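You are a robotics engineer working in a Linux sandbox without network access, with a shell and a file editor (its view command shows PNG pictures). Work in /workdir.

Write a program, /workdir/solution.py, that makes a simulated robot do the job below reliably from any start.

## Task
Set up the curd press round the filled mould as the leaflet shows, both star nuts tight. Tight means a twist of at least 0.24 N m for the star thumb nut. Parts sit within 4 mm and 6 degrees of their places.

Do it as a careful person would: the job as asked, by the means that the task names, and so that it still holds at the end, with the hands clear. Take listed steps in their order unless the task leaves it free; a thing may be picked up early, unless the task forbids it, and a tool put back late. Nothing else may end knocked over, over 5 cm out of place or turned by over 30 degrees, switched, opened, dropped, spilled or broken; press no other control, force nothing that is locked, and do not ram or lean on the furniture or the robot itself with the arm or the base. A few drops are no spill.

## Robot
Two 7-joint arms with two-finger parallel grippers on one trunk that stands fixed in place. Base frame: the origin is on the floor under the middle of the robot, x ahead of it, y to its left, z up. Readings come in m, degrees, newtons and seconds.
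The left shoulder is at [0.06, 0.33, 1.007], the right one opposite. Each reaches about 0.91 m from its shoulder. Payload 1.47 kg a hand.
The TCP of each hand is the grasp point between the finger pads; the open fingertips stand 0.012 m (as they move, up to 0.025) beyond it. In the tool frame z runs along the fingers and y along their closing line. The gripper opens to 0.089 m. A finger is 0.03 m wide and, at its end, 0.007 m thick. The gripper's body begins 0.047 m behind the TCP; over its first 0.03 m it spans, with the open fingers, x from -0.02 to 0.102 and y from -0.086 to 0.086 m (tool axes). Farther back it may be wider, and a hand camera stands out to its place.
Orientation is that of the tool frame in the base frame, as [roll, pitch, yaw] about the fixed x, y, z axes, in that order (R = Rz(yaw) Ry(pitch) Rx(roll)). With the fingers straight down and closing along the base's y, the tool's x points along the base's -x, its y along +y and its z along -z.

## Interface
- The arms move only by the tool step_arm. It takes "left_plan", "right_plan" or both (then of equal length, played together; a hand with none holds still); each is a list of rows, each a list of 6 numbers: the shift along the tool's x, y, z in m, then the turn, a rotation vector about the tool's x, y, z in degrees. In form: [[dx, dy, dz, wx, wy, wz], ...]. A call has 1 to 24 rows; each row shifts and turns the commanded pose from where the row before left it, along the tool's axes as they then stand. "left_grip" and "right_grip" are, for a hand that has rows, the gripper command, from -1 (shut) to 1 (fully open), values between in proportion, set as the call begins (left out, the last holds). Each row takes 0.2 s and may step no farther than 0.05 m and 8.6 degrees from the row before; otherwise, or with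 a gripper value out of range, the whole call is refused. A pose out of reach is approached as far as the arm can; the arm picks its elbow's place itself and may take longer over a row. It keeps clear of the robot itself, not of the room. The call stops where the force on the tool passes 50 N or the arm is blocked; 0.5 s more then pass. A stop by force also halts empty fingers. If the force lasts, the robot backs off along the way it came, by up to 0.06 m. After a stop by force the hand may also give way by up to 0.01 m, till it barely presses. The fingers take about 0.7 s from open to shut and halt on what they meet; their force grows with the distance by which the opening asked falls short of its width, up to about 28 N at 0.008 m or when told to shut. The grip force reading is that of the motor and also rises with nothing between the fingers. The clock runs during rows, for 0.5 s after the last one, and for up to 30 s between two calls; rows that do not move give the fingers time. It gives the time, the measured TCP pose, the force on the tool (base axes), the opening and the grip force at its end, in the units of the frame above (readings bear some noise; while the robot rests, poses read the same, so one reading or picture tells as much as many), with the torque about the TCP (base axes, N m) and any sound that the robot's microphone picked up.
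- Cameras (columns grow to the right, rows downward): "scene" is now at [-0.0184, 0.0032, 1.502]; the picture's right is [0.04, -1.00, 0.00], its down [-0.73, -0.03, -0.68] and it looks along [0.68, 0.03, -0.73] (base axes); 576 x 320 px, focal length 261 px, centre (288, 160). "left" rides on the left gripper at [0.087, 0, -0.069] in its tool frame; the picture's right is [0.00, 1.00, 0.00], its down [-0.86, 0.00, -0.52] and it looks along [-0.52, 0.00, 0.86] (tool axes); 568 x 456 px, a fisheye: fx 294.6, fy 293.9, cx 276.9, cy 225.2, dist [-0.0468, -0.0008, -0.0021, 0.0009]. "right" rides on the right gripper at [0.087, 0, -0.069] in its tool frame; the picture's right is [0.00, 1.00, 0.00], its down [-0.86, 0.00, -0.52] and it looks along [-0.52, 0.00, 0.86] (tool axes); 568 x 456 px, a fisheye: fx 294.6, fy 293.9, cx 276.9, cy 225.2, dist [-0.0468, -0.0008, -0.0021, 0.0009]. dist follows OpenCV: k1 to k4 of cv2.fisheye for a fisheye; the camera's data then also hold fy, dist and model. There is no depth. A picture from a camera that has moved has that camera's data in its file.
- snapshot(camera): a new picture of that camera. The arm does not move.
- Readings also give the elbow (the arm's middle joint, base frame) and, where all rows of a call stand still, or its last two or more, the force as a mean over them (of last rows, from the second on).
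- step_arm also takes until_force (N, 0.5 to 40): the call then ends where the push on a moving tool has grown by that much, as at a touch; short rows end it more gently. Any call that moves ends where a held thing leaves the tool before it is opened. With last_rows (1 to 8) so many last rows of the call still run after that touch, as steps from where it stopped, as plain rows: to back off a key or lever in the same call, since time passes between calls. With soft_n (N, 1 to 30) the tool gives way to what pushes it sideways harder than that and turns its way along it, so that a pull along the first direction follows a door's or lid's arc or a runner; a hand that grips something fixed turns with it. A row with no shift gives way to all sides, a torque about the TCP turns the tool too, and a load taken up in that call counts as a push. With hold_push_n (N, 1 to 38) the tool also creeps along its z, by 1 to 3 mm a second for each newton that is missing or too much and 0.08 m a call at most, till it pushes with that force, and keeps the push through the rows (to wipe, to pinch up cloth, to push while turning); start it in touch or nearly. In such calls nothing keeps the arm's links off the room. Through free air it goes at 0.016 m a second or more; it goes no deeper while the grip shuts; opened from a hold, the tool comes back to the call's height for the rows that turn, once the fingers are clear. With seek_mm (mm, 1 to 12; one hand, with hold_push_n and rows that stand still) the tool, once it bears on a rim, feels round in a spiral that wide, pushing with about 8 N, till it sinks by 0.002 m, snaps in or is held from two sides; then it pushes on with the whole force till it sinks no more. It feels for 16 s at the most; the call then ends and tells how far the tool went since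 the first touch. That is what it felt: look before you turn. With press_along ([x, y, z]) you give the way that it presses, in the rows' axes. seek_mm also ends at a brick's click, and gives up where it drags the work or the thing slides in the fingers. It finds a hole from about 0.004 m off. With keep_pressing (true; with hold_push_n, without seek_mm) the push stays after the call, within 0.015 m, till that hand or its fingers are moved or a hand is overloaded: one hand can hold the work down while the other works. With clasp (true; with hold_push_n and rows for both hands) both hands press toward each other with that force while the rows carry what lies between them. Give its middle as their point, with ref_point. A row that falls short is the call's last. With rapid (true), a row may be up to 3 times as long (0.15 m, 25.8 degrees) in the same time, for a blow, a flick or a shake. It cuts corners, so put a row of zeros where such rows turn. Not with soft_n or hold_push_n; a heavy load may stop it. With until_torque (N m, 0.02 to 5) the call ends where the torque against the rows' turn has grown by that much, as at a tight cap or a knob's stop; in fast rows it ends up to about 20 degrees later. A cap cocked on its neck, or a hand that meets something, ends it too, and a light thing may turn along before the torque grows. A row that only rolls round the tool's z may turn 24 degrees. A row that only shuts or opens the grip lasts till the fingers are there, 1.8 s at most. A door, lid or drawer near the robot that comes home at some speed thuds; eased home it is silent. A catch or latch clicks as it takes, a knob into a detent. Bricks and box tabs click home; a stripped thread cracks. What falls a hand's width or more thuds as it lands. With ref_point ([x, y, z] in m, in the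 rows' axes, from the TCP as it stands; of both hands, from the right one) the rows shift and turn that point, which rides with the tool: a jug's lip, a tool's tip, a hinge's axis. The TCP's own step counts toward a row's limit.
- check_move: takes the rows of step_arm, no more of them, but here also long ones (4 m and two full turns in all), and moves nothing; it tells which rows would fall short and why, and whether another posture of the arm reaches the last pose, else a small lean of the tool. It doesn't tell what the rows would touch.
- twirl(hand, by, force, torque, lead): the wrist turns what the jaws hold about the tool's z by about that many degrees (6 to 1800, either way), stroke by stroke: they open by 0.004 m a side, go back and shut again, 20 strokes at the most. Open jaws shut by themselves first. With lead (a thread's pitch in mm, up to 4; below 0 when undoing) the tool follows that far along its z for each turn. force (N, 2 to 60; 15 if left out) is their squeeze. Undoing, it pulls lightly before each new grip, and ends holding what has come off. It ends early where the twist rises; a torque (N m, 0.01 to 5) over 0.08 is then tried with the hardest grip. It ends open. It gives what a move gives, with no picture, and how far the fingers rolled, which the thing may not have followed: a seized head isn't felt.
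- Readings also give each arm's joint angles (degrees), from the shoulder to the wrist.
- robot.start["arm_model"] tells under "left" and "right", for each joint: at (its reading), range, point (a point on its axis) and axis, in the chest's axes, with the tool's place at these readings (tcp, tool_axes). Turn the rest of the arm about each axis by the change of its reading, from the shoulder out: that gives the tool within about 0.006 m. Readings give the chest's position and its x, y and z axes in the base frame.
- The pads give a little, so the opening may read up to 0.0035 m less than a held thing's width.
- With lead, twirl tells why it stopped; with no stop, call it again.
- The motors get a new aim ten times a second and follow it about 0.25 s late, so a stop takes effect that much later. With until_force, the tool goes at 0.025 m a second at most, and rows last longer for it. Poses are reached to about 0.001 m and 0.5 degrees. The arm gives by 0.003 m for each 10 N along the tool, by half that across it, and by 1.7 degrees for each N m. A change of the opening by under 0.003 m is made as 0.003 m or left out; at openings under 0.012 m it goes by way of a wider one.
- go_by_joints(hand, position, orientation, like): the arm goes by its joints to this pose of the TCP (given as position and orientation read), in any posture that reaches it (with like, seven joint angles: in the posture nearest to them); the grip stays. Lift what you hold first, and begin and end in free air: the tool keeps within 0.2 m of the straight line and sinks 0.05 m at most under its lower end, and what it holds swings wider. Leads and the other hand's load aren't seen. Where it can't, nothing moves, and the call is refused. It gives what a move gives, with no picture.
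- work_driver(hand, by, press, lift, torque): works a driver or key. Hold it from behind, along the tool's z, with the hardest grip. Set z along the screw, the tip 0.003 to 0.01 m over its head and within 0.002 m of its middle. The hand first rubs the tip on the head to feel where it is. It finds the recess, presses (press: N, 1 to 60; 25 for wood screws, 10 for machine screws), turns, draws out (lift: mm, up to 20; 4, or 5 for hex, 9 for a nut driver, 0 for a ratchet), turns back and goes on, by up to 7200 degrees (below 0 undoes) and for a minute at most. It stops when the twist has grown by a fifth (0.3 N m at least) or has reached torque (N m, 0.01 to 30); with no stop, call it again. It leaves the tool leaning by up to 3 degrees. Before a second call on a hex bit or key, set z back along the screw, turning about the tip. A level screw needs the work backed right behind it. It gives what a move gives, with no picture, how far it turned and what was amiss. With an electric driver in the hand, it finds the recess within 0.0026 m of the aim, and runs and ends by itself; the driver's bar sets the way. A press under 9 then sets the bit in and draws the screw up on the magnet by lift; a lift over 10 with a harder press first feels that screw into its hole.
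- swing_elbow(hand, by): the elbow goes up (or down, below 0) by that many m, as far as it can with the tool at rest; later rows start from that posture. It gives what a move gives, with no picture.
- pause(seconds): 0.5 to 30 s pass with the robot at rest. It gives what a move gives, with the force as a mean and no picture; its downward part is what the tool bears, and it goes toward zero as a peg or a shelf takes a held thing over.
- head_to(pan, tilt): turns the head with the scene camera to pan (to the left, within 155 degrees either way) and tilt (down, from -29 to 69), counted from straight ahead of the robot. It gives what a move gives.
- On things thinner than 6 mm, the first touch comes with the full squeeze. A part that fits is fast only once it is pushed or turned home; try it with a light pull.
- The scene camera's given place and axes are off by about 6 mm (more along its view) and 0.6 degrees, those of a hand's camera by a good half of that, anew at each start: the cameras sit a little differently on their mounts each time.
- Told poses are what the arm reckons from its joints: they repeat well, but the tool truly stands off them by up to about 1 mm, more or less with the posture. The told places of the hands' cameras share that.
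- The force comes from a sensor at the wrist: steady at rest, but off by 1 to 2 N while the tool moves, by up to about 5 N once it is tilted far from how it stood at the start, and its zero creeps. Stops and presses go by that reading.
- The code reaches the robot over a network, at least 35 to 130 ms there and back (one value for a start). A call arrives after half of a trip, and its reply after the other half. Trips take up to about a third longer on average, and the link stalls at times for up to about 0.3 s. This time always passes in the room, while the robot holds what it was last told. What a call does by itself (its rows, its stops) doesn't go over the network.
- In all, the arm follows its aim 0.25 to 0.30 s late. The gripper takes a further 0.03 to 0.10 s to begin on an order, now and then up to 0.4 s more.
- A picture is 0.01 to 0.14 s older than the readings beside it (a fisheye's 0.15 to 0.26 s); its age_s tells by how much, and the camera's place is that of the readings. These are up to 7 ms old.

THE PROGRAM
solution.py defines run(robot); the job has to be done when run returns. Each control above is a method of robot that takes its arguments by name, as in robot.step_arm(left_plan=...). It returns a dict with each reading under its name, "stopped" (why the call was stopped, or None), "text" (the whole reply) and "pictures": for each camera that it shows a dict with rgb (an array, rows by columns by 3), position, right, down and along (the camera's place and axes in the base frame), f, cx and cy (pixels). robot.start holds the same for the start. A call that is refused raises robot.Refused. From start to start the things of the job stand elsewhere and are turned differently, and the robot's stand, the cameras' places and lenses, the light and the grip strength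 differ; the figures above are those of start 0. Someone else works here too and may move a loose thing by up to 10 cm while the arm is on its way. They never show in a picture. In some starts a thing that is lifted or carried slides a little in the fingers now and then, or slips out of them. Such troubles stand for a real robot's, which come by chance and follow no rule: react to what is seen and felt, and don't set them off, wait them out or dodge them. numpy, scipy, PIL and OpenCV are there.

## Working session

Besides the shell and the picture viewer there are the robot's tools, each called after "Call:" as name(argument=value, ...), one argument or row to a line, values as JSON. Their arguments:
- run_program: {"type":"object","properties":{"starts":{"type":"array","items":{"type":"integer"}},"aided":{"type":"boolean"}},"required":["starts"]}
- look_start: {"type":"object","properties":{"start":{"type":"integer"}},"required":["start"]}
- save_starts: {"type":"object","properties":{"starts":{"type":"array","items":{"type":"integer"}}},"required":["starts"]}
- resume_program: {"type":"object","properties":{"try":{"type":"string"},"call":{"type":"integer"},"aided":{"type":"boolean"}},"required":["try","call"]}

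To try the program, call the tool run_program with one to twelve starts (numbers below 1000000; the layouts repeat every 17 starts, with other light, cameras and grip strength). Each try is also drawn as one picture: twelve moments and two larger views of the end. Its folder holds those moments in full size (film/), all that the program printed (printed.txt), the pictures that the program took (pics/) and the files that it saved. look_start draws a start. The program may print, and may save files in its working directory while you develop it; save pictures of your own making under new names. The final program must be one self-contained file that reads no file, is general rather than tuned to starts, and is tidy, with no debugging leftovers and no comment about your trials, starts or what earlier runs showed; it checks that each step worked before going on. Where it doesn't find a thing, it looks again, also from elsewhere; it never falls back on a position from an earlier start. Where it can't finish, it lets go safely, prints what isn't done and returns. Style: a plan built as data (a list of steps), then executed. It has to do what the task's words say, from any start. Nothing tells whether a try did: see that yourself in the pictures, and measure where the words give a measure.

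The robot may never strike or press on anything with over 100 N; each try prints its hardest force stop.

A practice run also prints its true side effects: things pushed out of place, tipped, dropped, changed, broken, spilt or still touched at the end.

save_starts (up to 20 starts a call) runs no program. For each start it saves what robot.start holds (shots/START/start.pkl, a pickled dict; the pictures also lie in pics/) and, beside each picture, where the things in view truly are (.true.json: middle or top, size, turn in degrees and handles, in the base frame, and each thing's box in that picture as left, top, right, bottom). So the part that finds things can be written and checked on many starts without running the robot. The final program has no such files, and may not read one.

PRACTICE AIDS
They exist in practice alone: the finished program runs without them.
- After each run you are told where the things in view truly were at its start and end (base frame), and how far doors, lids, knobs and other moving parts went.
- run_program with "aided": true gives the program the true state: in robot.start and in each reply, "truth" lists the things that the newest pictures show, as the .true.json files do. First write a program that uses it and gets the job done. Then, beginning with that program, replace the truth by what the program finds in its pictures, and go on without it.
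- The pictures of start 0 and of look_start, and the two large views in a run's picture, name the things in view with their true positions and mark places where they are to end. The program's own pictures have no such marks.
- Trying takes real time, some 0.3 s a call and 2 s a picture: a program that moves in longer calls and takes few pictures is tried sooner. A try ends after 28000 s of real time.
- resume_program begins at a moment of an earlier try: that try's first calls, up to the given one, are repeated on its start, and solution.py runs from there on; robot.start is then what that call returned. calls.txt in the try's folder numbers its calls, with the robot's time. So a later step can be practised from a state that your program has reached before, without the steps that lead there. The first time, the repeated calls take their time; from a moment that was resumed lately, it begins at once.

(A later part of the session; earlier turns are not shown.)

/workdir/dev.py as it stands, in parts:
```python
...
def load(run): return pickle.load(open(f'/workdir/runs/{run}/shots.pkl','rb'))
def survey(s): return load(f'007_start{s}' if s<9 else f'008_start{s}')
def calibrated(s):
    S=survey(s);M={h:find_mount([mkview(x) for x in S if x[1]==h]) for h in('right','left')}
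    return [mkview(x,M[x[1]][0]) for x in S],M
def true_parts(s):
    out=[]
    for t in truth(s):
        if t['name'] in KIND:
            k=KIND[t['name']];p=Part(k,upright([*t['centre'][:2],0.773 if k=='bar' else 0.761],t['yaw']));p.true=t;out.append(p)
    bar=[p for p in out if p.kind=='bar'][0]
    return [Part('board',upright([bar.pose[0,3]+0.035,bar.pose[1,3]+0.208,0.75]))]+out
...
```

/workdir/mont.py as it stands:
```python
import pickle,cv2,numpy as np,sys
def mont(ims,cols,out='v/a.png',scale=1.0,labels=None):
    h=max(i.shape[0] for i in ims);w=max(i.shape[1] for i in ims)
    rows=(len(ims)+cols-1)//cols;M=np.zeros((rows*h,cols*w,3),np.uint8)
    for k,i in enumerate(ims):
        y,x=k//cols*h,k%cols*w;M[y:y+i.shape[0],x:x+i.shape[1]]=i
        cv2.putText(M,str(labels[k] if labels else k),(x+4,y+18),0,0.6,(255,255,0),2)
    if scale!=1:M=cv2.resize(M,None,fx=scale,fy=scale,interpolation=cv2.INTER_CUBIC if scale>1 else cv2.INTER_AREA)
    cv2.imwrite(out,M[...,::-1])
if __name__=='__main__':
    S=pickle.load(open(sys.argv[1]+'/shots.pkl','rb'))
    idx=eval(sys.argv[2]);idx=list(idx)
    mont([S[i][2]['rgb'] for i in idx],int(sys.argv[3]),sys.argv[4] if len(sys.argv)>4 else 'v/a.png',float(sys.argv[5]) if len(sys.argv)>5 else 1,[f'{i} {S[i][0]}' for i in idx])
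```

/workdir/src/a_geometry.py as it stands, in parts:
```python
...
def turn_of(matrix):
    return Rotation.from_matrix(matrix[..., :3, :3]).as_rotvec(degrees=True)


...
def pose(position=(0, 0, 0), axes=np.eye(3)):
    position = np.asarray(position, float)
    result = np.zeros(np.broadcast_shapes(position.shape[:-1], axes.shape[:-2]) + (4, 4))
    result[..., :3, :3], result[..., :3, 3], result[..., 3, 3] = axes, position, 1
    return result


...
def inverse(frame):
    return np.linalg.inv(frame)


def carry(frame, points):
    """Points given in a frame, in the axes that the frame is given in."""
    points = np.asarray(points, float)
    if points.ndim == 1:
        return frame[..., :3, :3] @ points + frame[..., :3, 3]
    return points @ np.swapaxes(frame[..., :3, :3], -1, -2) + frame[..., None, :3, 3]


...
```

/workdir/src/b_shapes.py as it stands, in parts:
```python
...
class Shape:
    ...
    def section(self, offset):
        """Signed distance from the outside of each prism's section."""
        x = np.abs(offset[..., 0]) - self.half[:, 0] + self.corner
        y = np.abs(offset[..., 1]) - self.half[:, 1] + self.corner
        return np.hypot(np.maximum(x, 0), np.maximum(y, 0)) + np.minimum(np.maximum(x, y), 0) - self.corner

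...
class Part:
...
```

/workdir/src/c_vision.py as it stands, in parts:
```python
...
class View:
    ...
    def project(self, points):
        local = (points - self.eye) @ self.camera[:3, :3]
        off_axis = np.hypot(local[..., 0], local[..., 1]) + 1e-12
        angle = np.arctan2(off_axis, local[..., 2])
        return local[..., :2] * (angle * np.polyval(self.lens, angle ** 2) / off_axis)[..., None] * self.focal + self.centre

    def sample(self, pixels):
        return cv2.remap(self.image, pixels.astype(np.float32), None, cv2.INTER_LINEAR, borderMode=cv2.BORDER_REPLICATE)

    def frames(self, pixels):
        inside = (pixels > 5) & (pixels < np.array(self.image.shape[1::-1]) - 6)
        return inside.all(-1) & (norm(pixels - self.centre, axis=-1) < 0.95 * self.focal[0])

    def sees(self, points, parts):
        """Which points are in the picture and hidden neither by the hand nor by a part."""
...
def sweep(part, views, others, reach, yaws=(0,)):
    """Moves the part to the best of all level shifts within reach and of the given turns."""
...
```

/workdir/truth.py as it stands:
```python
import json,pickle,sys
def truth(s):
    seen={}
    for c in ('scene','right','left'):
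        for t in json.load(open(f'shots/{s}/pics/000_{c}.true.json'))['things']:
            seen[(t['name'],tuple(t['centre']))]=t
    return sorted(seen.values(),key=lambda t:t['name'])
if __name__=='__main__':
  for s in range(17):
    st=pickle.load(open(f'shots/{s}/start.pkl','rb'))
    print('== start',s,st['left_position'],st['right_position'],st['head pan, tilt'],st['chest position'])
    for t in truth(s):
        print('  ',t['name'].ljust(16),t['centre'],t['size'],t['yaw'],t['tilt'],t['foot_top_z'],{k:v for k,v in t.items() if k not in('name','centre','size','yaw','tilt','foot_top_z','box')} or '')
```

```bash
cd /workdir && python3 truth.py | grep -v -i -E "xxxx" | cut -c1-130 | sed -n 1,48p; cat t.py | head -60
```

```text
== start 0 [0.3847, 0.0737, 1.1034] [0.379, -0.2661, 1.1033] [2.1, 47.0] [-0.0002, -0.0001, 1.0072]
   brass collar     [0.593, -0.01, 0.768] [0.018, 0.018, 0.014] 34.0 0 [0.761, 0.775] 
   brass collar     [0.554, -0.284, 0.768] [0.018, 0.018, 0.014] -16.0 0 [0.761, 0.775] 
   cheese mould     [0.75, 0.198, 0.793] [0.085, 0.085, 0.065] -90.0 0 [0.761, 0.826] 
   cross bar        [0.665, -0.228, 0.782] [0.24, 0.032, 0.018] 0.0 0 [0.773, 0.791] 
   draining stand   [0.736, 0.331, 0.772] [0.099, 0.099, 0.022] 121.0 0 [0.761, 0.783] 
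   follower disc    [0.72, -0.305, 0.778] [0.076, 0.076, 0.034] -90.0 0 [0.761, 0.795] 
   press base       [0.733, 0.0, 0.854] [0.25, 0.16, 0.186] -90.0 0 [0.761, 0.947] 
   pressure block   [0.758, -0.411, 0.782] [0.042, 0.042, 0.042] -167.0 0 [0.761, 0.803] 
   star thumb nut   [0.606, -0.338, 0.77] [0.036, 0.036, 0.018] 175.0 0 [0.761, 0.779] 
   star thumb nut   [0.696, -0.413, 0.77] [0.036, 0.036, 0.018] -20.0 0 [0.761, 0.779] 
   whey tray        [0.605, 0.225, 0.769] [0.14, 0.12, 0.016] -90.0 0 [0.761, 0.777] 
== start 1 [0.4611, 0.0409, 1.0309] [0.4083, -0.4156, 1.0882] [-4.4, 45.6] [0.0, 0.0001, 1.007]
   brass collar     [0.615, -0.4, 0.768] [0.018, 0.018, 0.014] -90.0 0 [0.761, 0.775] 
   brass collar     [0.59, -0.445, 0.768] [0.018, 0.018, 0.014] 37.0 0 [0.761, 0.775] 
   cheese mould     [0.761, 0.099, 0.793] [0.085, 0.085, 0.065] -76.0 0 [0.761, 0.826] 
   cross bar        [0.715, -0.328, 0.782] [0.24, 0.032, 0.018] 0.0 0 [0.773, 0.791] 
   dairy board      [0.75, -0.12, 0.761] [0.79, 0.33, 0.023] -90.0 0 [0.75, 0.773] 
   draining stand   [0.671, 0.267, 0.772] [0.099, 0.099, 0.022] 170.0 0 [0.761, 0.783] 
   follower disc    [0.77, -0.405, 0.778] [0.076, 0.076, 0.034] -90.0 0 [0.761, 0.795] 
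   press base       [0.721, -0.108, 0.854] [0.25, 0.16, 0.186] 162.0 0 [0.761, 0.947] 
   pressure block   [0.794, -0.501, 0.782] [0.042, 0.042, 0.042] 26.0 0 [0.761, 0.803] 
   star thumb nut   [0.68, -0.4, 0.77] [0.036, 0.036, 0.018] -90.0 0 [0.761, 0.779] 
   star thumb nut   [0.64, -0.493, 0.77] [0.036, 0.036, 0.018] 167.0 0 [0.761, 0.779] 
   whey tray        [0.655, 0.125, 0.769] [0.14, 0.12, 0.016] -90.0 0 [0.761, 0.777] 
== start 2 [0.4584, 0.063, 0.9897] [0.3843, -0.2568, 1.1082] [0.1, 47.3] [-0.0, -0.0002, 1.007]
   brass collar     [0.549, -0.045, 0.768] [0.018, 0.018, 0.014] -102.0 0 [0.761, 0.775] 
   brass collar     [0.557, -0.15, 0.768] [0.018, 0.018, 0.014] 147.0 0 [0.761, 0.775] 
   cheese mould     [0.75, 0.198, 0.793] [0.085, 0.085, 0.065] -90.0 0 [0.761, 0.826] 
   cross bar        [0.665, -0.228, 0.782] [0.24, 0.032, 0.018] 0.0 0 [0.773, 0.791] 
   dairy board      [0.7, -0.02, 0.761] [0.79, 0.33, 0.023] -90.0 0 [0.75, 0.773] 
   draining stand   [0.711, 0.379, 0.771] [0.099, 0.099, 0.022] 48.0 13 [0.745, 0.797] 
   follower disc    [0.72, -0.305, 0.778] [0.076, 0.076, 0.034] -90.0 0 [0.761, 0.795] 
   press base       [0.685, -0.022, 0.854] [0.25, 0.16, 0.186] -179.0 0 [0.761, 0.947] 
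   pressure block   [0.734, -0.388, 0.782] [0.042, 0.042, 0.042] -24.0 0 [0.761, 0.803] 
   star thumb nut   [0.595, -0.355, 0.77] [0.036, 0.036, 0.018] 169.0 0 [0.761, 0.779] 
   star thumb nut   [0.607, -0.426, 0.761] [0.036, 0.036, 0.018] 32.0 16 [0.746, 0.776] 
   whey tray        [0.605, 0.225, 0.769] [0.14, 0.12, 0.016] -90.0 0 [0.761, 0.777] 
== start 3 [0.4545, 0.0872, 1.0282] [0.37, -0.2777, 1.1107] [1.6, 48.1] [0.0001, 0.0001, 1.007]
   brass collar     [0.545, -0.164, 0.768] [0.018, 0.018, 0.014] -98.0 0 [0.761, 0.775] 
   brass collar     [0.545, -0.311, 0.768] [0.018, 0.018, 0.014] -134.0 0 [0.761, 0.775] 
   cheese mould     [0.678, 0.169, 0.793] [0.085, 0.085, 0.065] -1.0 0 [0.761, 0.826] 
   cross bar        [0.665, -0.228, 0.782] [0.24, 0.032, 0.018] 0.0 0 [0.773, 0.791] 
   dairy board      [0.7, -0.02, 0.761] [0.79, 0.33, 0.023] -90.0 0 [0.75, 0.773] 
   draining stand   [0.774, 0.381, 0.771] [0.099, 0.099, 0.022] -12.0 12 [0.748, 0.794] 
   follower disc    [0.72, -0.305, 0.778] [0.076, 0.076, 0.034] -90.0 0 [0.761, 0.795] 
   press base       [0.719, -0.045, 0.854] [0.25, 0.16, 0.186] -114.0 0 [0.761, 0.947] 
   pressure block   [0.606, -0.431, 0.777] [0.042, 0.042, 0.042] 144.0 22 [0.747, 0.808] 
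def run(robot):
    S=[];L=Hand(robot,'left',S);H=Hand(robot,'right',S)
    H.last=robot.pause(seconds=0.5);H.aim=H.pose()
    def N():
        t=robot.snapshot(camera='right')['truth'];return [(x['centre'],x['yaw']) for x in t if x['centre'][2]>0.89 and 'nut' in x['name'] and x['centre'][1]>0]
    G=np.array([-0.004,0,depth(0.036)-0.0035]);p,R=H.pose();n=p+R@G
    H.grip(0.046);T=40
    G=np.array([-0.003,0,depth(0.036)-0.011])
    h0=30;st=360/7*2;a=h0+st/2;b=h0-st/2
    def arc(a,b,dz,**k):
        m=int(np.ceil(abs(a-b)/8.4));rows=[];p,R=H.aim
        for i in range(1,m+1):
            Q=ori(a+(b-a)*i/m,T);q=n+UP*dz*i/m-Q@G
            rows.append([*map(float,R.T@(q-p)),*map(float,Rot.from_matrix(R.T@Q).as_rotvec(degrees=True))]);p,R=q,Q
        H.call(rows,**k);H.aim=(p,R) if not H.last['stopped'] else H.pose()
    R=ori(30,T);H.go((n-R@G,R));arc(30,a,0)
    for i in range(26):
        p,R=H.pose();e0=(p+R@G-n)*1e3
        if np.linalg.norm(e0)>1: H.aim=H.pose();H.go((n-ori(a,T)@G,ori(a,T)))
        H.grip(0);F0=H.get('force');dz=-0.00125*st/360
        arc(a,b,dz,until_torque=0.3);p,R=H.pose();n=n+UP*dz;s=H.last['stopped']
        print(i,e0.round(1),F0,np.round(split(R)[0],1),((p+R@G-n)*1e3).round(1),H.get('force'),H.get('wrist_torque'),H.get('opening'),s,N() if i%4==0 or s else '',H.last['time'])
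        H.grip(0.046)
        if s: break
        arc(b,a,0)
    H.snap('end')
```

```bash
cd /workdir && python3 mont.py runs/008_start12 "range(6)" 3 v/a.png 1
```

```text
(no output)
```

View /workdir/v/a.png

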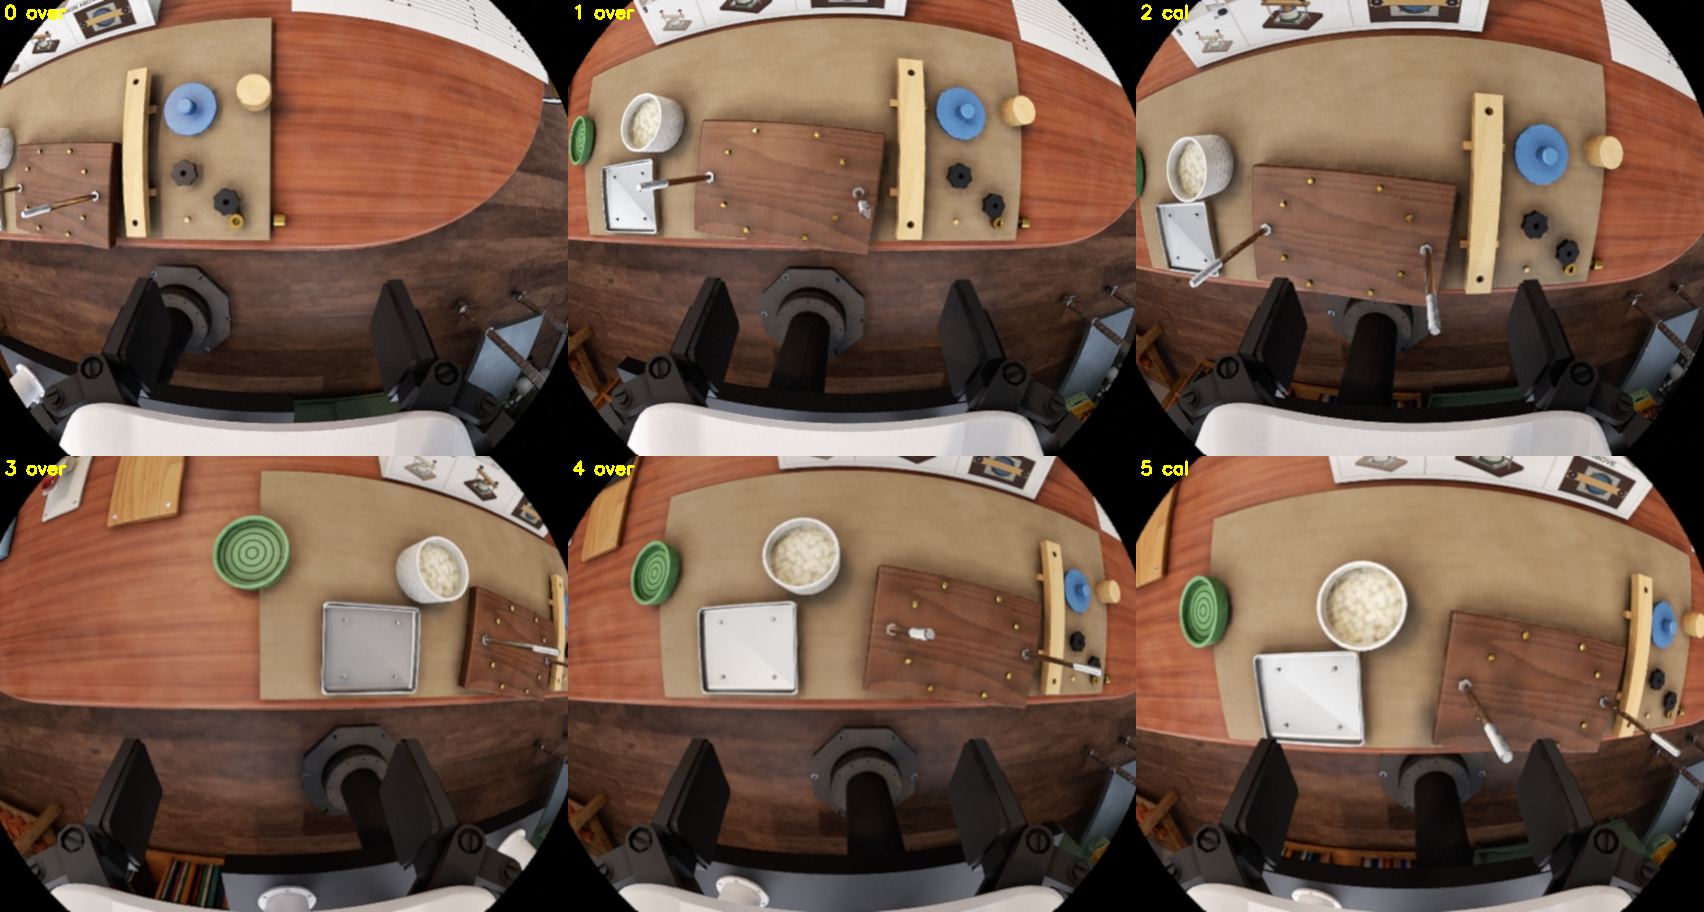

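```bash
cd /workdir && cat > q.py <<'E'
from dev import *
ims=[]
for s in range(17):
    S=survey(s);ims.append(S[1][2]['rgb'][0:300])
mont(ims,4,'v/a.png',0.8)
E
python3 q.py
```

```text
(no output)
```

View /workdir/v/a.png

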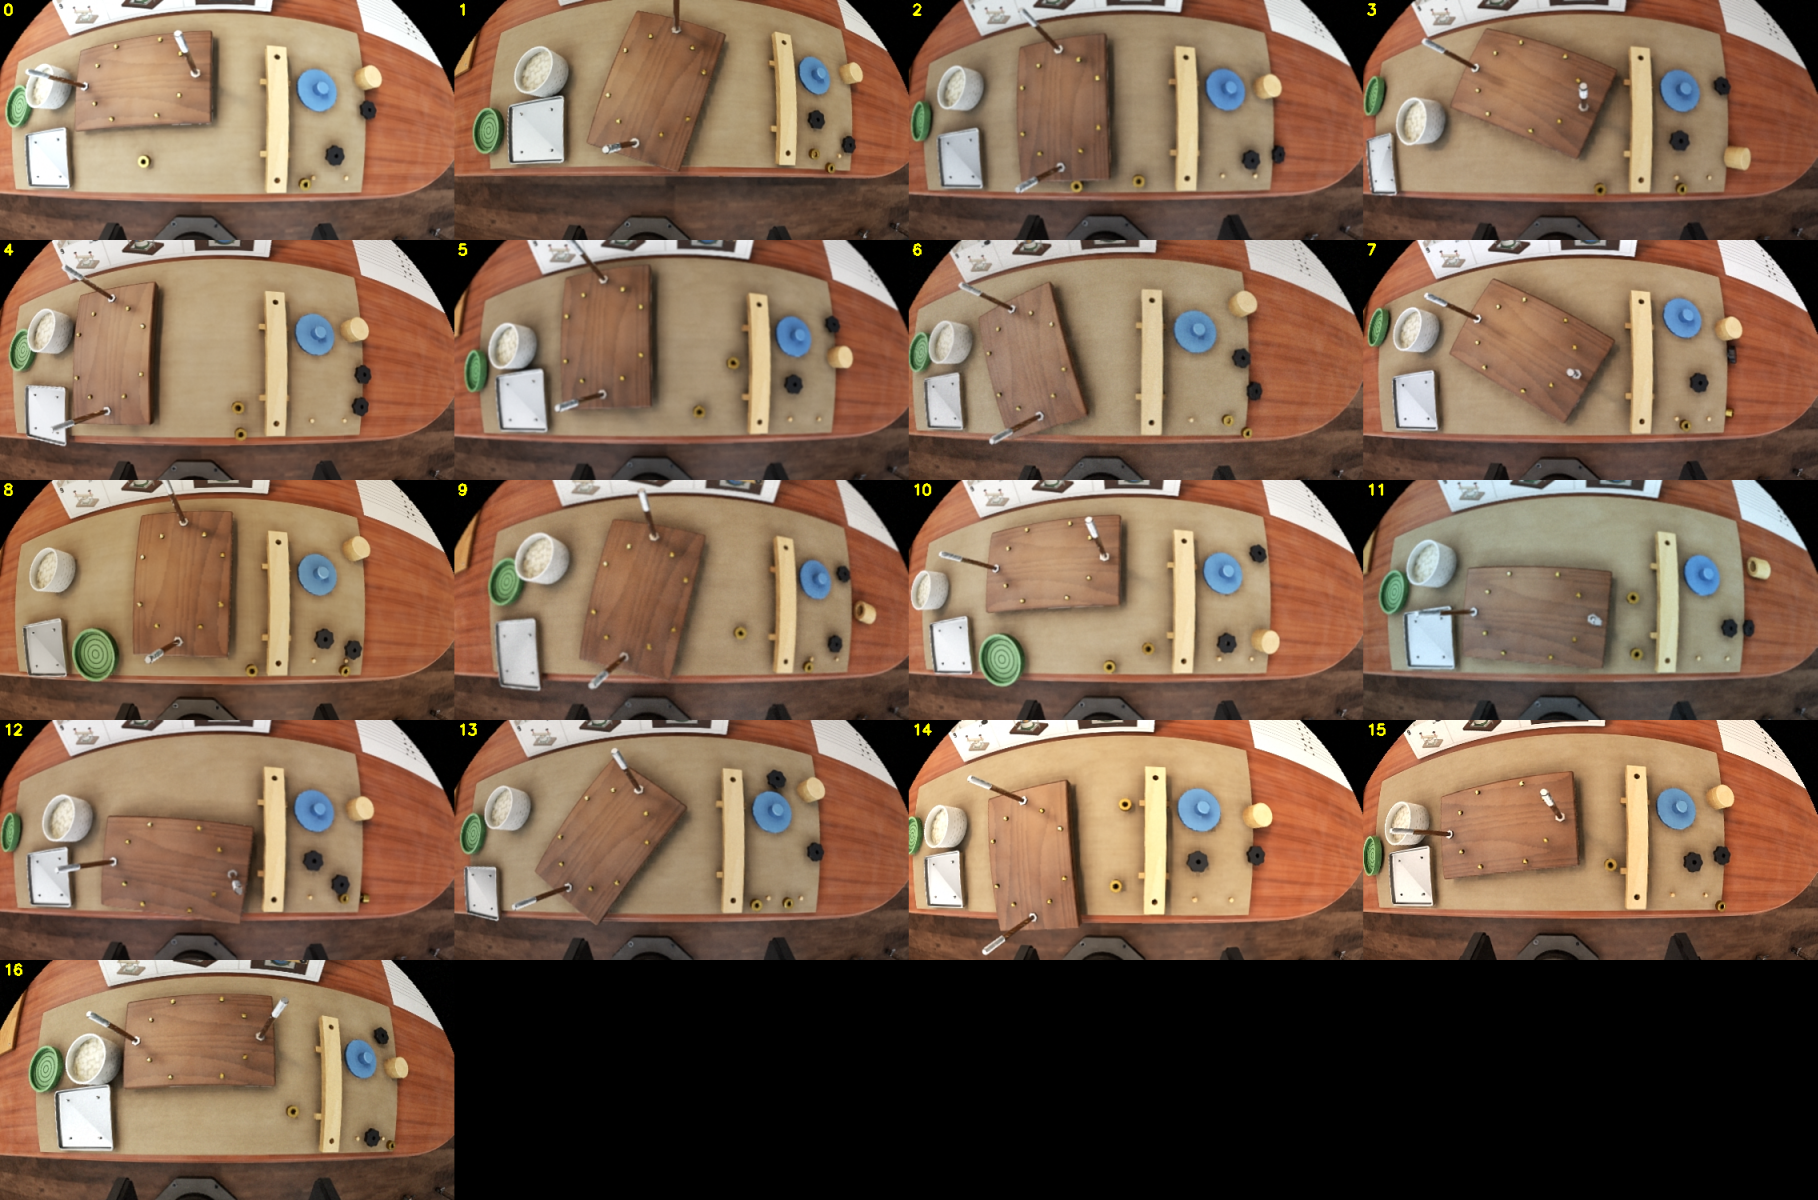

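```bash
cd /workdir && cat > q.py <<'E'
from dev import *
rng=np.random.default_rng(0)
def face(kind):
    sh=SHAPES[kind];g=rng.uniform(-1,1,(3000,2))*sh.radius
    out=[]
    a=sh.section(g[:,None]-sh.at);ins=(a<-0.0012)&(a>-sh.wall+0.0012)
    z=np.where(ins,sh.top,-1).max(1);P=np.c_[g,z][z>0][:300]
    if kind=='nut':P=P[norm(P[:,:2],axis=1)>0.006]
    return P
D={};ERR={}
for s in range(17):
    V,M=calibrated(s);P=true_parts(s)
    for p in P[1:]:
        if p.true['tilt']>2: continue
        vs=[v for v in V if norm((v.eye-p.middle)[:2])<0.25 and v.h==('left' if p.kind in('tray','stand','mould') else 'right')]
        p0=p.pose.copy();sc=sweep(p,vs,P,0.006,(0,) if p.kind!='nut' else np.arange(0,51,6));m=fit(p,vs,P,LEVEL)
        ERR.setdefault(p.kind,[]).append([*(p.pose-p0)[:2,3]*1e3,turn_of(p.pose@inverse(p0))[2],m])
    refs=[]
    for v in V:
        g=np.array([(x,y,0.761) for x in np.arange(0.59,0.86,0.005) for y in np.arange(-0.36,0.27,0.005)])
        px=v.project(g);px=px[v.frames(px)];c=np.log(v.sample(px[None])[0]+8)
        ref=np.median(c,0)
        for w in(0.3,0.15,0.1,0.1): ref=c[norm(c-ref,axis=1)<max(w,np.percentile(norm(c-ref,axis=1),20))].mean(0)
        refs.append(np.exp(ref)-8)
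        for p in P+[Part('table',pose())]:
            if p.kind=='table':
                pts=np.array([(x,P[0].pose[1,3]+sg*y,0.75) for x in np.arange(0.6,0.8,0.01) for y in np.arange(0.41,0.5,0.01) for sg in(-1,1)])
            else:
                if p.kind!='board' and p.true['tilt']>2: continue
                pts=carry(p.pose,face(p.kind))
            pts=pts[norm((pts-v.eye)[:,:2],axis=1)<0.25]
            if len(pts)==0: continue
            pts=pts[v.sees(pts,P)]
            if len(pts)>10: D.setdefault(p.kind,[]).append((s,np.log(v.sample(v.project(pts)[None])[0]+8)-ref))
    print(s,np.round(refs).astype(int).tolist())
for k,e in ERR.items(): e=np.array(e);print(k,'mean',e.mean(0).round(2),'sd',e.std(0).round(2),'max',abs(e).max(0).round(2),'minmatch',e[:,3].min().round(2))
pickle.dump(D,open('col.pkl','wb'))
import matplotlib;matplotlib.use('Agg');import matplotlib.pyplot as plt
f,a=plt.subplots(1,2,figsize=(18,9))
for i,(k,l) in enumerate(D.items()):
    c=np.vstack([x[1][::6] for x in l]);a[0].plot(c[:,0]-c[:,1],c[:,1]-c[:,2],'.',ms=2,label=k,color=plt.cm.tab20(i*2%20+i//10));a[1].plot(c[:,0]-c[:,2],c.mean(1),'.',ms=2,color=plt.cm.tab20(i*2%20+i//10))
a[0].legend(markerscale=8);a[0].grid();a[1].grid();plt.tight_layout();plt.savefig('v/a.png',dpi=80)
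E
time python3 q.py
```

```text
0 [[184, 164, 134], [200, 174, 139], [186, 164, 131], [170, 152, 112], [163, 146, 108], [159, 142, 105]]
1 [[170, 136, 108], [171, 149, 113], [176, 153, 117], [177, 143, 105], [182, 148, 109], [179, 145, 107]]
2 [[159, 142, 115], [158, 138, 109], [150, 130, 103], [182, 153, 117], [163, 136, 103], [148, 123, 94]]
3 [[193, 156, 127], [160, 132, 102], [163, 134, 103], [184, 162, 129], [173, 151, 120], [171, 149, 119]]
4 [[179, 156, 122], [182, 155, 120], [197, 169, 131], [186, 157, 117], [178, 151, 113], [191, 163, 122]]
5 [[156, 122, 101], [162, 140, 110], [161, 140, 110], [153, 131, 100], [161, 138, 104], [166, 143, 109]]
6 [[194, 172, 139], [167, 146, 116], [189, 167, 133], [215, 183, 138], [207, 175, 132], [189, 159, 120]]
7 [[153, 120, 98], [172, 145, 113], [171, 144, 113], [183, 152, 112], [162, 135, 100], [180, 151, 112]]
8 [[168, 122, 85], [167, 136, 94], [174, 143, 100], [211, 175, 125], [244, 206, 149], [198, 165, 119]]
9 [[169, 142, 108], [169, 142, 108], [177, 150, 115], [163, 135, 100], [174, 145, 108], [175, 146, 110]]
10 [[177, 152, 121], [187, 160, 125], [183, 158, 124], [184, 153, 111], [179, 149, 109], [173, 144, 106]]
11 [[164, 164, 141], [159, 158, 135], [154, 153, 131], [157, 138, 108], [165, 146, 115], [154, 136, 107]]
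12 [[185, 158, 124], [180, 153, 119], [171, 146, 113], [162, 134, 100], [162, 134, 100], [174, 144, 108]]
13 [[178, 150, 117], [165, 142, 111], [183, 159, 125], [171, 149, 115], [168, 147, 114], [147, 129, 100]]
14 [[191, 160, 117], [217, 181, 132], [202, 169, 123], [176, 148, 107], [189, 160, 117], [188, 158, 116]]
15 [[177, 133, 102], [190, 147, 106], [183, 142, 103], [166, 136, 101], [179, 150, 112], [181, 152, 113]]
16 [[207, 174, 139], [172, 143, 106], [185, 154, 115], [195, 163, 115], [191, 158, 111], [204, 175, 128]]
collar mean [ 0.08  0.7  -0.    0.63] sd [1.27 1.48 0.   0.05] max [3.42 3.53 0.   0.83] minmatch 0.54
mould mean [-0.07 -0.12  0.    0.85] sd [0.85 1.02 0.   0.03] max [1.39 2.28 0.   0.9 ] minmatch 0.81
bar mean [-0.32  0.43 -0.09  0.9 ] sd [1.43 1.16 0.14 0.02] max [4.27 2.73 0.36 0.94] minmatch 0.86
stand mean [-0.29  0.33  0.    0.85] sd [1.12 1.07 0.   0.02] max [2.1  2.41 0.   0.88] minmatch 0.81
follower mean [-0.17  0.64 -0.    0.76] sd [1.52 1.2  0.   0.02] max [4.16 2.91 0.   0.79] minmatch 0.7
base mean [-0.19 -0.21 -0.07  0.59] sd [1.14 1.37 0.31 0.05] max [2.86 2.98 0.76 0.67] minmatch 0.47
block mean [-0.48  0.41  0.    0.84] sd [1.71 0.94 0.   0.02] max [4.18 1.92 0.   0.87] minmatch 0.79
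nut mean [ 0.02  0.47 38.59  0.76] sd [1.47 1.21 0.92 0.04] max [ 3.81  3.01 40.38  0.85] minmatch 0.69
tray mean [ 0.63  0.63 -0.08  0.7 ] sd [0.92 1.29 0.23 0.02] max [2.84 3.52 0.66 0.75] minmatch 0.67Traceback (most recent call last):
  File "/workdir/q.py", line 38, in <module>
    import matplotlib;matplotlib.use('Agg');import matplotlib.pyplot as plt
    ^^^^^^^^^^^^^^^^^
ModuleNotFoundError: No module named 'matplotlib'

real	0m21.382s
user	0m20.184s
sys	0m0.360s
```

```bash
cd /workdir && cat > plot.py <<'E'
import cv2,numpy as np
PAL=[(128,128,128),(255,200,0),(0,0,0),(255,128,0),(0,160,0),(0,0,255),(120,60,0),(255,0,255),(0,200,200),(150,150,255),(255,0,0),(0,255,0)]
def scatter(series,xr,yr,size=800,grid=0.2):
    im=np.full((size,size,3),255,np.uint8);f=lambda x,y:(int((x-xr[0])/(xr[1]-xr[0])*size),int((yr[1]-y)/(yr[1]-yr[0])*size))
    for g in np.arange(-5,5,grid):
        cv2.line(im,f(g,yr[0]),f(g,yr[1]),(225,)*3);cv2.line(im,f(xr[0],g),f(xr[1],g),(225,)*3)
        cv2.putText(im,f'{g:.1f}',(f(g,0)[0],size-4),0,0.4,(0,0,0));cv2.putText(im,f'{g:.1f}',(2,f(0,g)[1]),0,0.4,(0,0,0))
    for i,(k,x,y) in enumerate(series):
        for a,b in zip(x,y): cv2.circle(im,f(a,b),1,PAL[i],-1)
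        cv2.putText(im,k,(60,20+18*i),0,0.6,PAL[i],2)
    return im
E
cat > q.py <<'E'
from plot import *;import pickle
D=pickle.load(open('col.pkl','rb'));C={k:np.vstack([x[1][::8] for x in l]) for k,l in D.items()}
a=scatter([(k,c[:,0]-c[:,1],c[:,1]-c[:,2]) for k,c in C.items()],(-1.0,0.7),(-0.9,1.1))
b=scatter([(k,c[:,0]-c[:,2],c.mean(1)) for k,c in C.items()],(-1.6,1.4),(-2.2,0.9))
cv2.imwrite('v/a.png',np.hstack([a,b])[...,::-1])
for k,c in C.items():
    f=np.c_[c[:,0]-c[:,1],c[:,1]-c[:,2],c.mean(1)];print(k,np.median(f,0).round(2),f.std(0).round(2))
E
python3 q.py
```

```text
board [-0.   -0.   -0.01] [0.04 0.04 0.19]
collar [ 0.03  0.38 -0.16] [0.06 0.1  0.21]
bar [-0.05  0.    0.3 ] [0.05 0.04 0.14]
follower [-0.49 -0.48 -0.01] [0.1  0.07 0.13]
block [-0.05  0.01  0.29] [0.05 0.03 0.09]
nut [-0.12 -0.22 -0.99] [0.06 0.07 0.24]
table [ 0.27  0.07 -0.18] [0.11 0.08 0.21]
base [ 0.18  0.01 -0.37] [0.06 0.06 0.18]
mould [-0.11 -0.16  0.36] [0.03 0.05 0.14]
stand [-0.35  0.08 -0.04] [0.07 0.07 0.2 ]
tray [-0.15 -0.26  0.4 ] [0.02 0.02 0.15]
```

View /workdir/v/a.png

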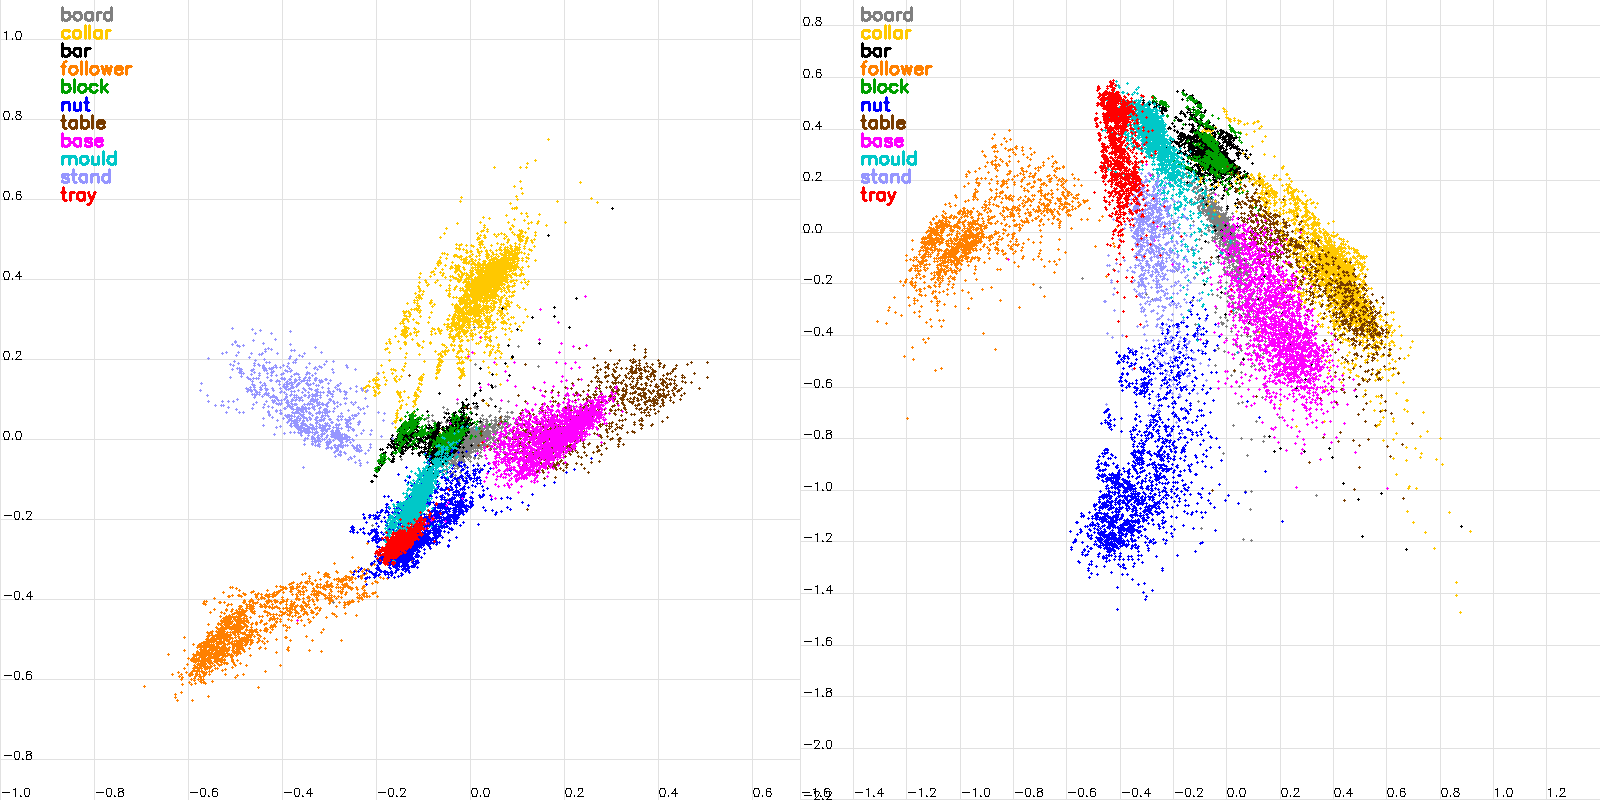

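```bash
cd /workdir && ls runs; cut -c1-260 runs/017_start12/printed.txt | tail -8; echo; cut -c1-330 runs/014_start12/printed.txt | tail -22
```

```text
002_start1
003_start0
004_start0
005_start15
006_start12
006_start15
006_start7
006_start9
007_start0
007_start1
007_start2
007_start3
007_start4
007_start5
007_start6
007_start7
007_start8
008_start10
008_start11
008_start12
008_start13
008_start14
008_start15
008_start16
008_start9
009_start12
010_start12
011_start12
012_start12
013_start12
014_start12
015_start12
016_start12
017_start12
18 [ 0.6 -0.7 -0.4] [-0.4, 0.0, 0.1] -21.3 [-1.1  1.8 -0.3] [-1.5, 3.4, -0.1] [0.32, -0.06, 0.1] 0.0369 None  622.6
19 [-1.2 -0.8 -0.1] [-0.5, 0.1, -0.1] -21.5 [-1.   1.9 -1. ] [-1.4, 2.3, 0.2] [-0.01, 0.04, 0.07] 0.0357 None  633.4
20 [-0.6 -0.6 -0.7] [-0.6, 0.2, 0.0] -21.5 [-0.1  1.3 -1.1] [-1.0, 1.3, -0.1] [0.25, -0.06, 0.03] 0.0369 None [([0.629, 0.038, 0.936], -154.0)] 643.3
21 [ 0.1  0.2 -1.1] [0.2, 0.1, -0.3] -21.4 [-1.   1.9 -0.6] [-1.2, 3.5, 0.2] [0.18, -0.07, 0.05] 0.036 None  653.1
22 [-0.9  0.3  0.3] [-1.0, -0.2, 2.5] -21.2 [-1.2  1.9 -0.9] [-0.7, 4.5, 0.4] [0.18, 0.07, 0.07] 0.0363 None  662.8
23 [-0.3 -1.6 -2. ] [-0.1, 0.3, -0.1] -21.5 [-0.5  1.6 -0. ] [0.1, 1.8, 1.4] [0.02, -0.01, 0.09] 0.0369 None  674.1
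24 [-1.   0.6 -0.4] [-0.7, -0.3, -0.3] -21.4 [-1.4  2.1  0.1] [-2.4, 2.3, 1.3] [-0.08, -0.01, 0.16] 0.036 None [([0.629, 0.038, 0.935], 157.0)] 684.4
25 [-0.2 -0.8 -0.5] [2.3, 1.0, 0.2] 7.7 [-0.6  1.3 -0.8] [1.6, 1.2, -0.1] [0.03, -0.13, -0.09] 0.0363 stopped in row 11 (right hand): the torque grew by the amount asked; the commanded pose is now the measured one [([0.629, 0.038, 0.935], 105.0)] 693.2

collar r [ 0.5636 -0.4359  0.7811] F [-0.2, 0.4, 0.1] T [-0.07, -0.05, -0.02] w 0.0183 t 378.1 
[([0.618, -0.062, 0.906], 83.0, 5), ([0.632, 0.037, 0.957], -106.0, 0), ([0.606, -0.161, 0.914], -119.0, 5), ([0.605, -0.161, 0.938], 174.0, 0)]
touch r [0.6109 0.028  0.9632] F [-0.1, 0.3, 0.8] T [-0.04, 0.01, -0.02] w 0.0183 t 395.1 stopped in row 3 (right hand): the force on the tool changed by as much as was asked; the commanded pose now lies on the row's line, as far along as t
[([0.618, -0.062, 0.906], 83.0, 5), ([0.632, 0.037, 0.954], -106.0, 0), ([0.606, -0.161, 0.914], -119.0, 5), ([0.605, -0.161, 0.938], 174.0, 0)]
seek r [0.608  0.0293 0.9396] F [-0.4, 0.0, 1.1] T [-0.05, -0.03, -0.04] w 0.0183 t 402.7 stopped in row 3 (right hand): it sank and bears again, or is held from two sides; the commanded pose is now the measured one
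right joints allow a turn about the tool's z of: [320.0, -330.0] | the right tool went since the first touch: [-0.0034, 0.0009, -0.0233]
[([0.618, -0.061, 0.905], 83.0, 1), ([0.629, 0.038, 0.931], -106.0, 0), ([0.605, -0.16, 0.922], -119.0, 1), ([0.605, -0.161, 0.938], 174.0, 0)]
[([0.618, -0.062, 0.905], 83.0, 0), ([0.628, 0.038, 0.921], -105.0, 0), ([0.605, -0.161, 0.921], -119.0, 0), ([0.605, -0.161, 0.938], 174.0, 0)]
nut r [ 0.5808 -0.358   0.7912] F [-0.2, 0.1, 0.6] T [-0.02, 0.03, -0.01] w 0.0357 t 417.6 
[([0.618, -0.062, 0.905], 83.0, 0), ([0.605, -0.161, 0.938], 174.0, 0), ([0.63, 0.037, 0.961], -149.0, 1)]
touch r [0.6198 0.034  0.9766] F [-0.7, 0.2, 0.2] T [-0.03, -0.02, -0.02] w 0.0357 t 431.6 stopped in row 4 (right hand): the force on the tool changed by as much as was asked; the commanded pose now lies on the row's line, as far along as t
[([0.618, -0.062, 0.905], 83.0, 0), ([0.605, -0.161, 0.921], -119.0, 0), ([0.605, -0.161, 0.938], 174.0, 0), ([0.63, 0.038, 0.955], -149.0, 1)]
seek r [0.6185 0.0337 0.9656] F [0.0, 1.2, 0.8] T [-0.09, -0.03, -0.04] w 0.0357 t 435.4 stopped in row 3 (right hand): it sank and bears again, or is held from two sides; the commanded pose is now the measured one
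right joints allow a turn about the tool's z of: [220.0, -220.0] | the right tool went since the first touch: [-0.0011, 0.0002, -0.0109]
[([0.618, -0.061, 0.905], 83.0, 0), ([0.606, -0.161, 0.921], -119.0, 0), ([0.605, -0.161, 0.938], 174.0, 0), ([0.629, 0.037, 0.944], -149.0, 0)]
```

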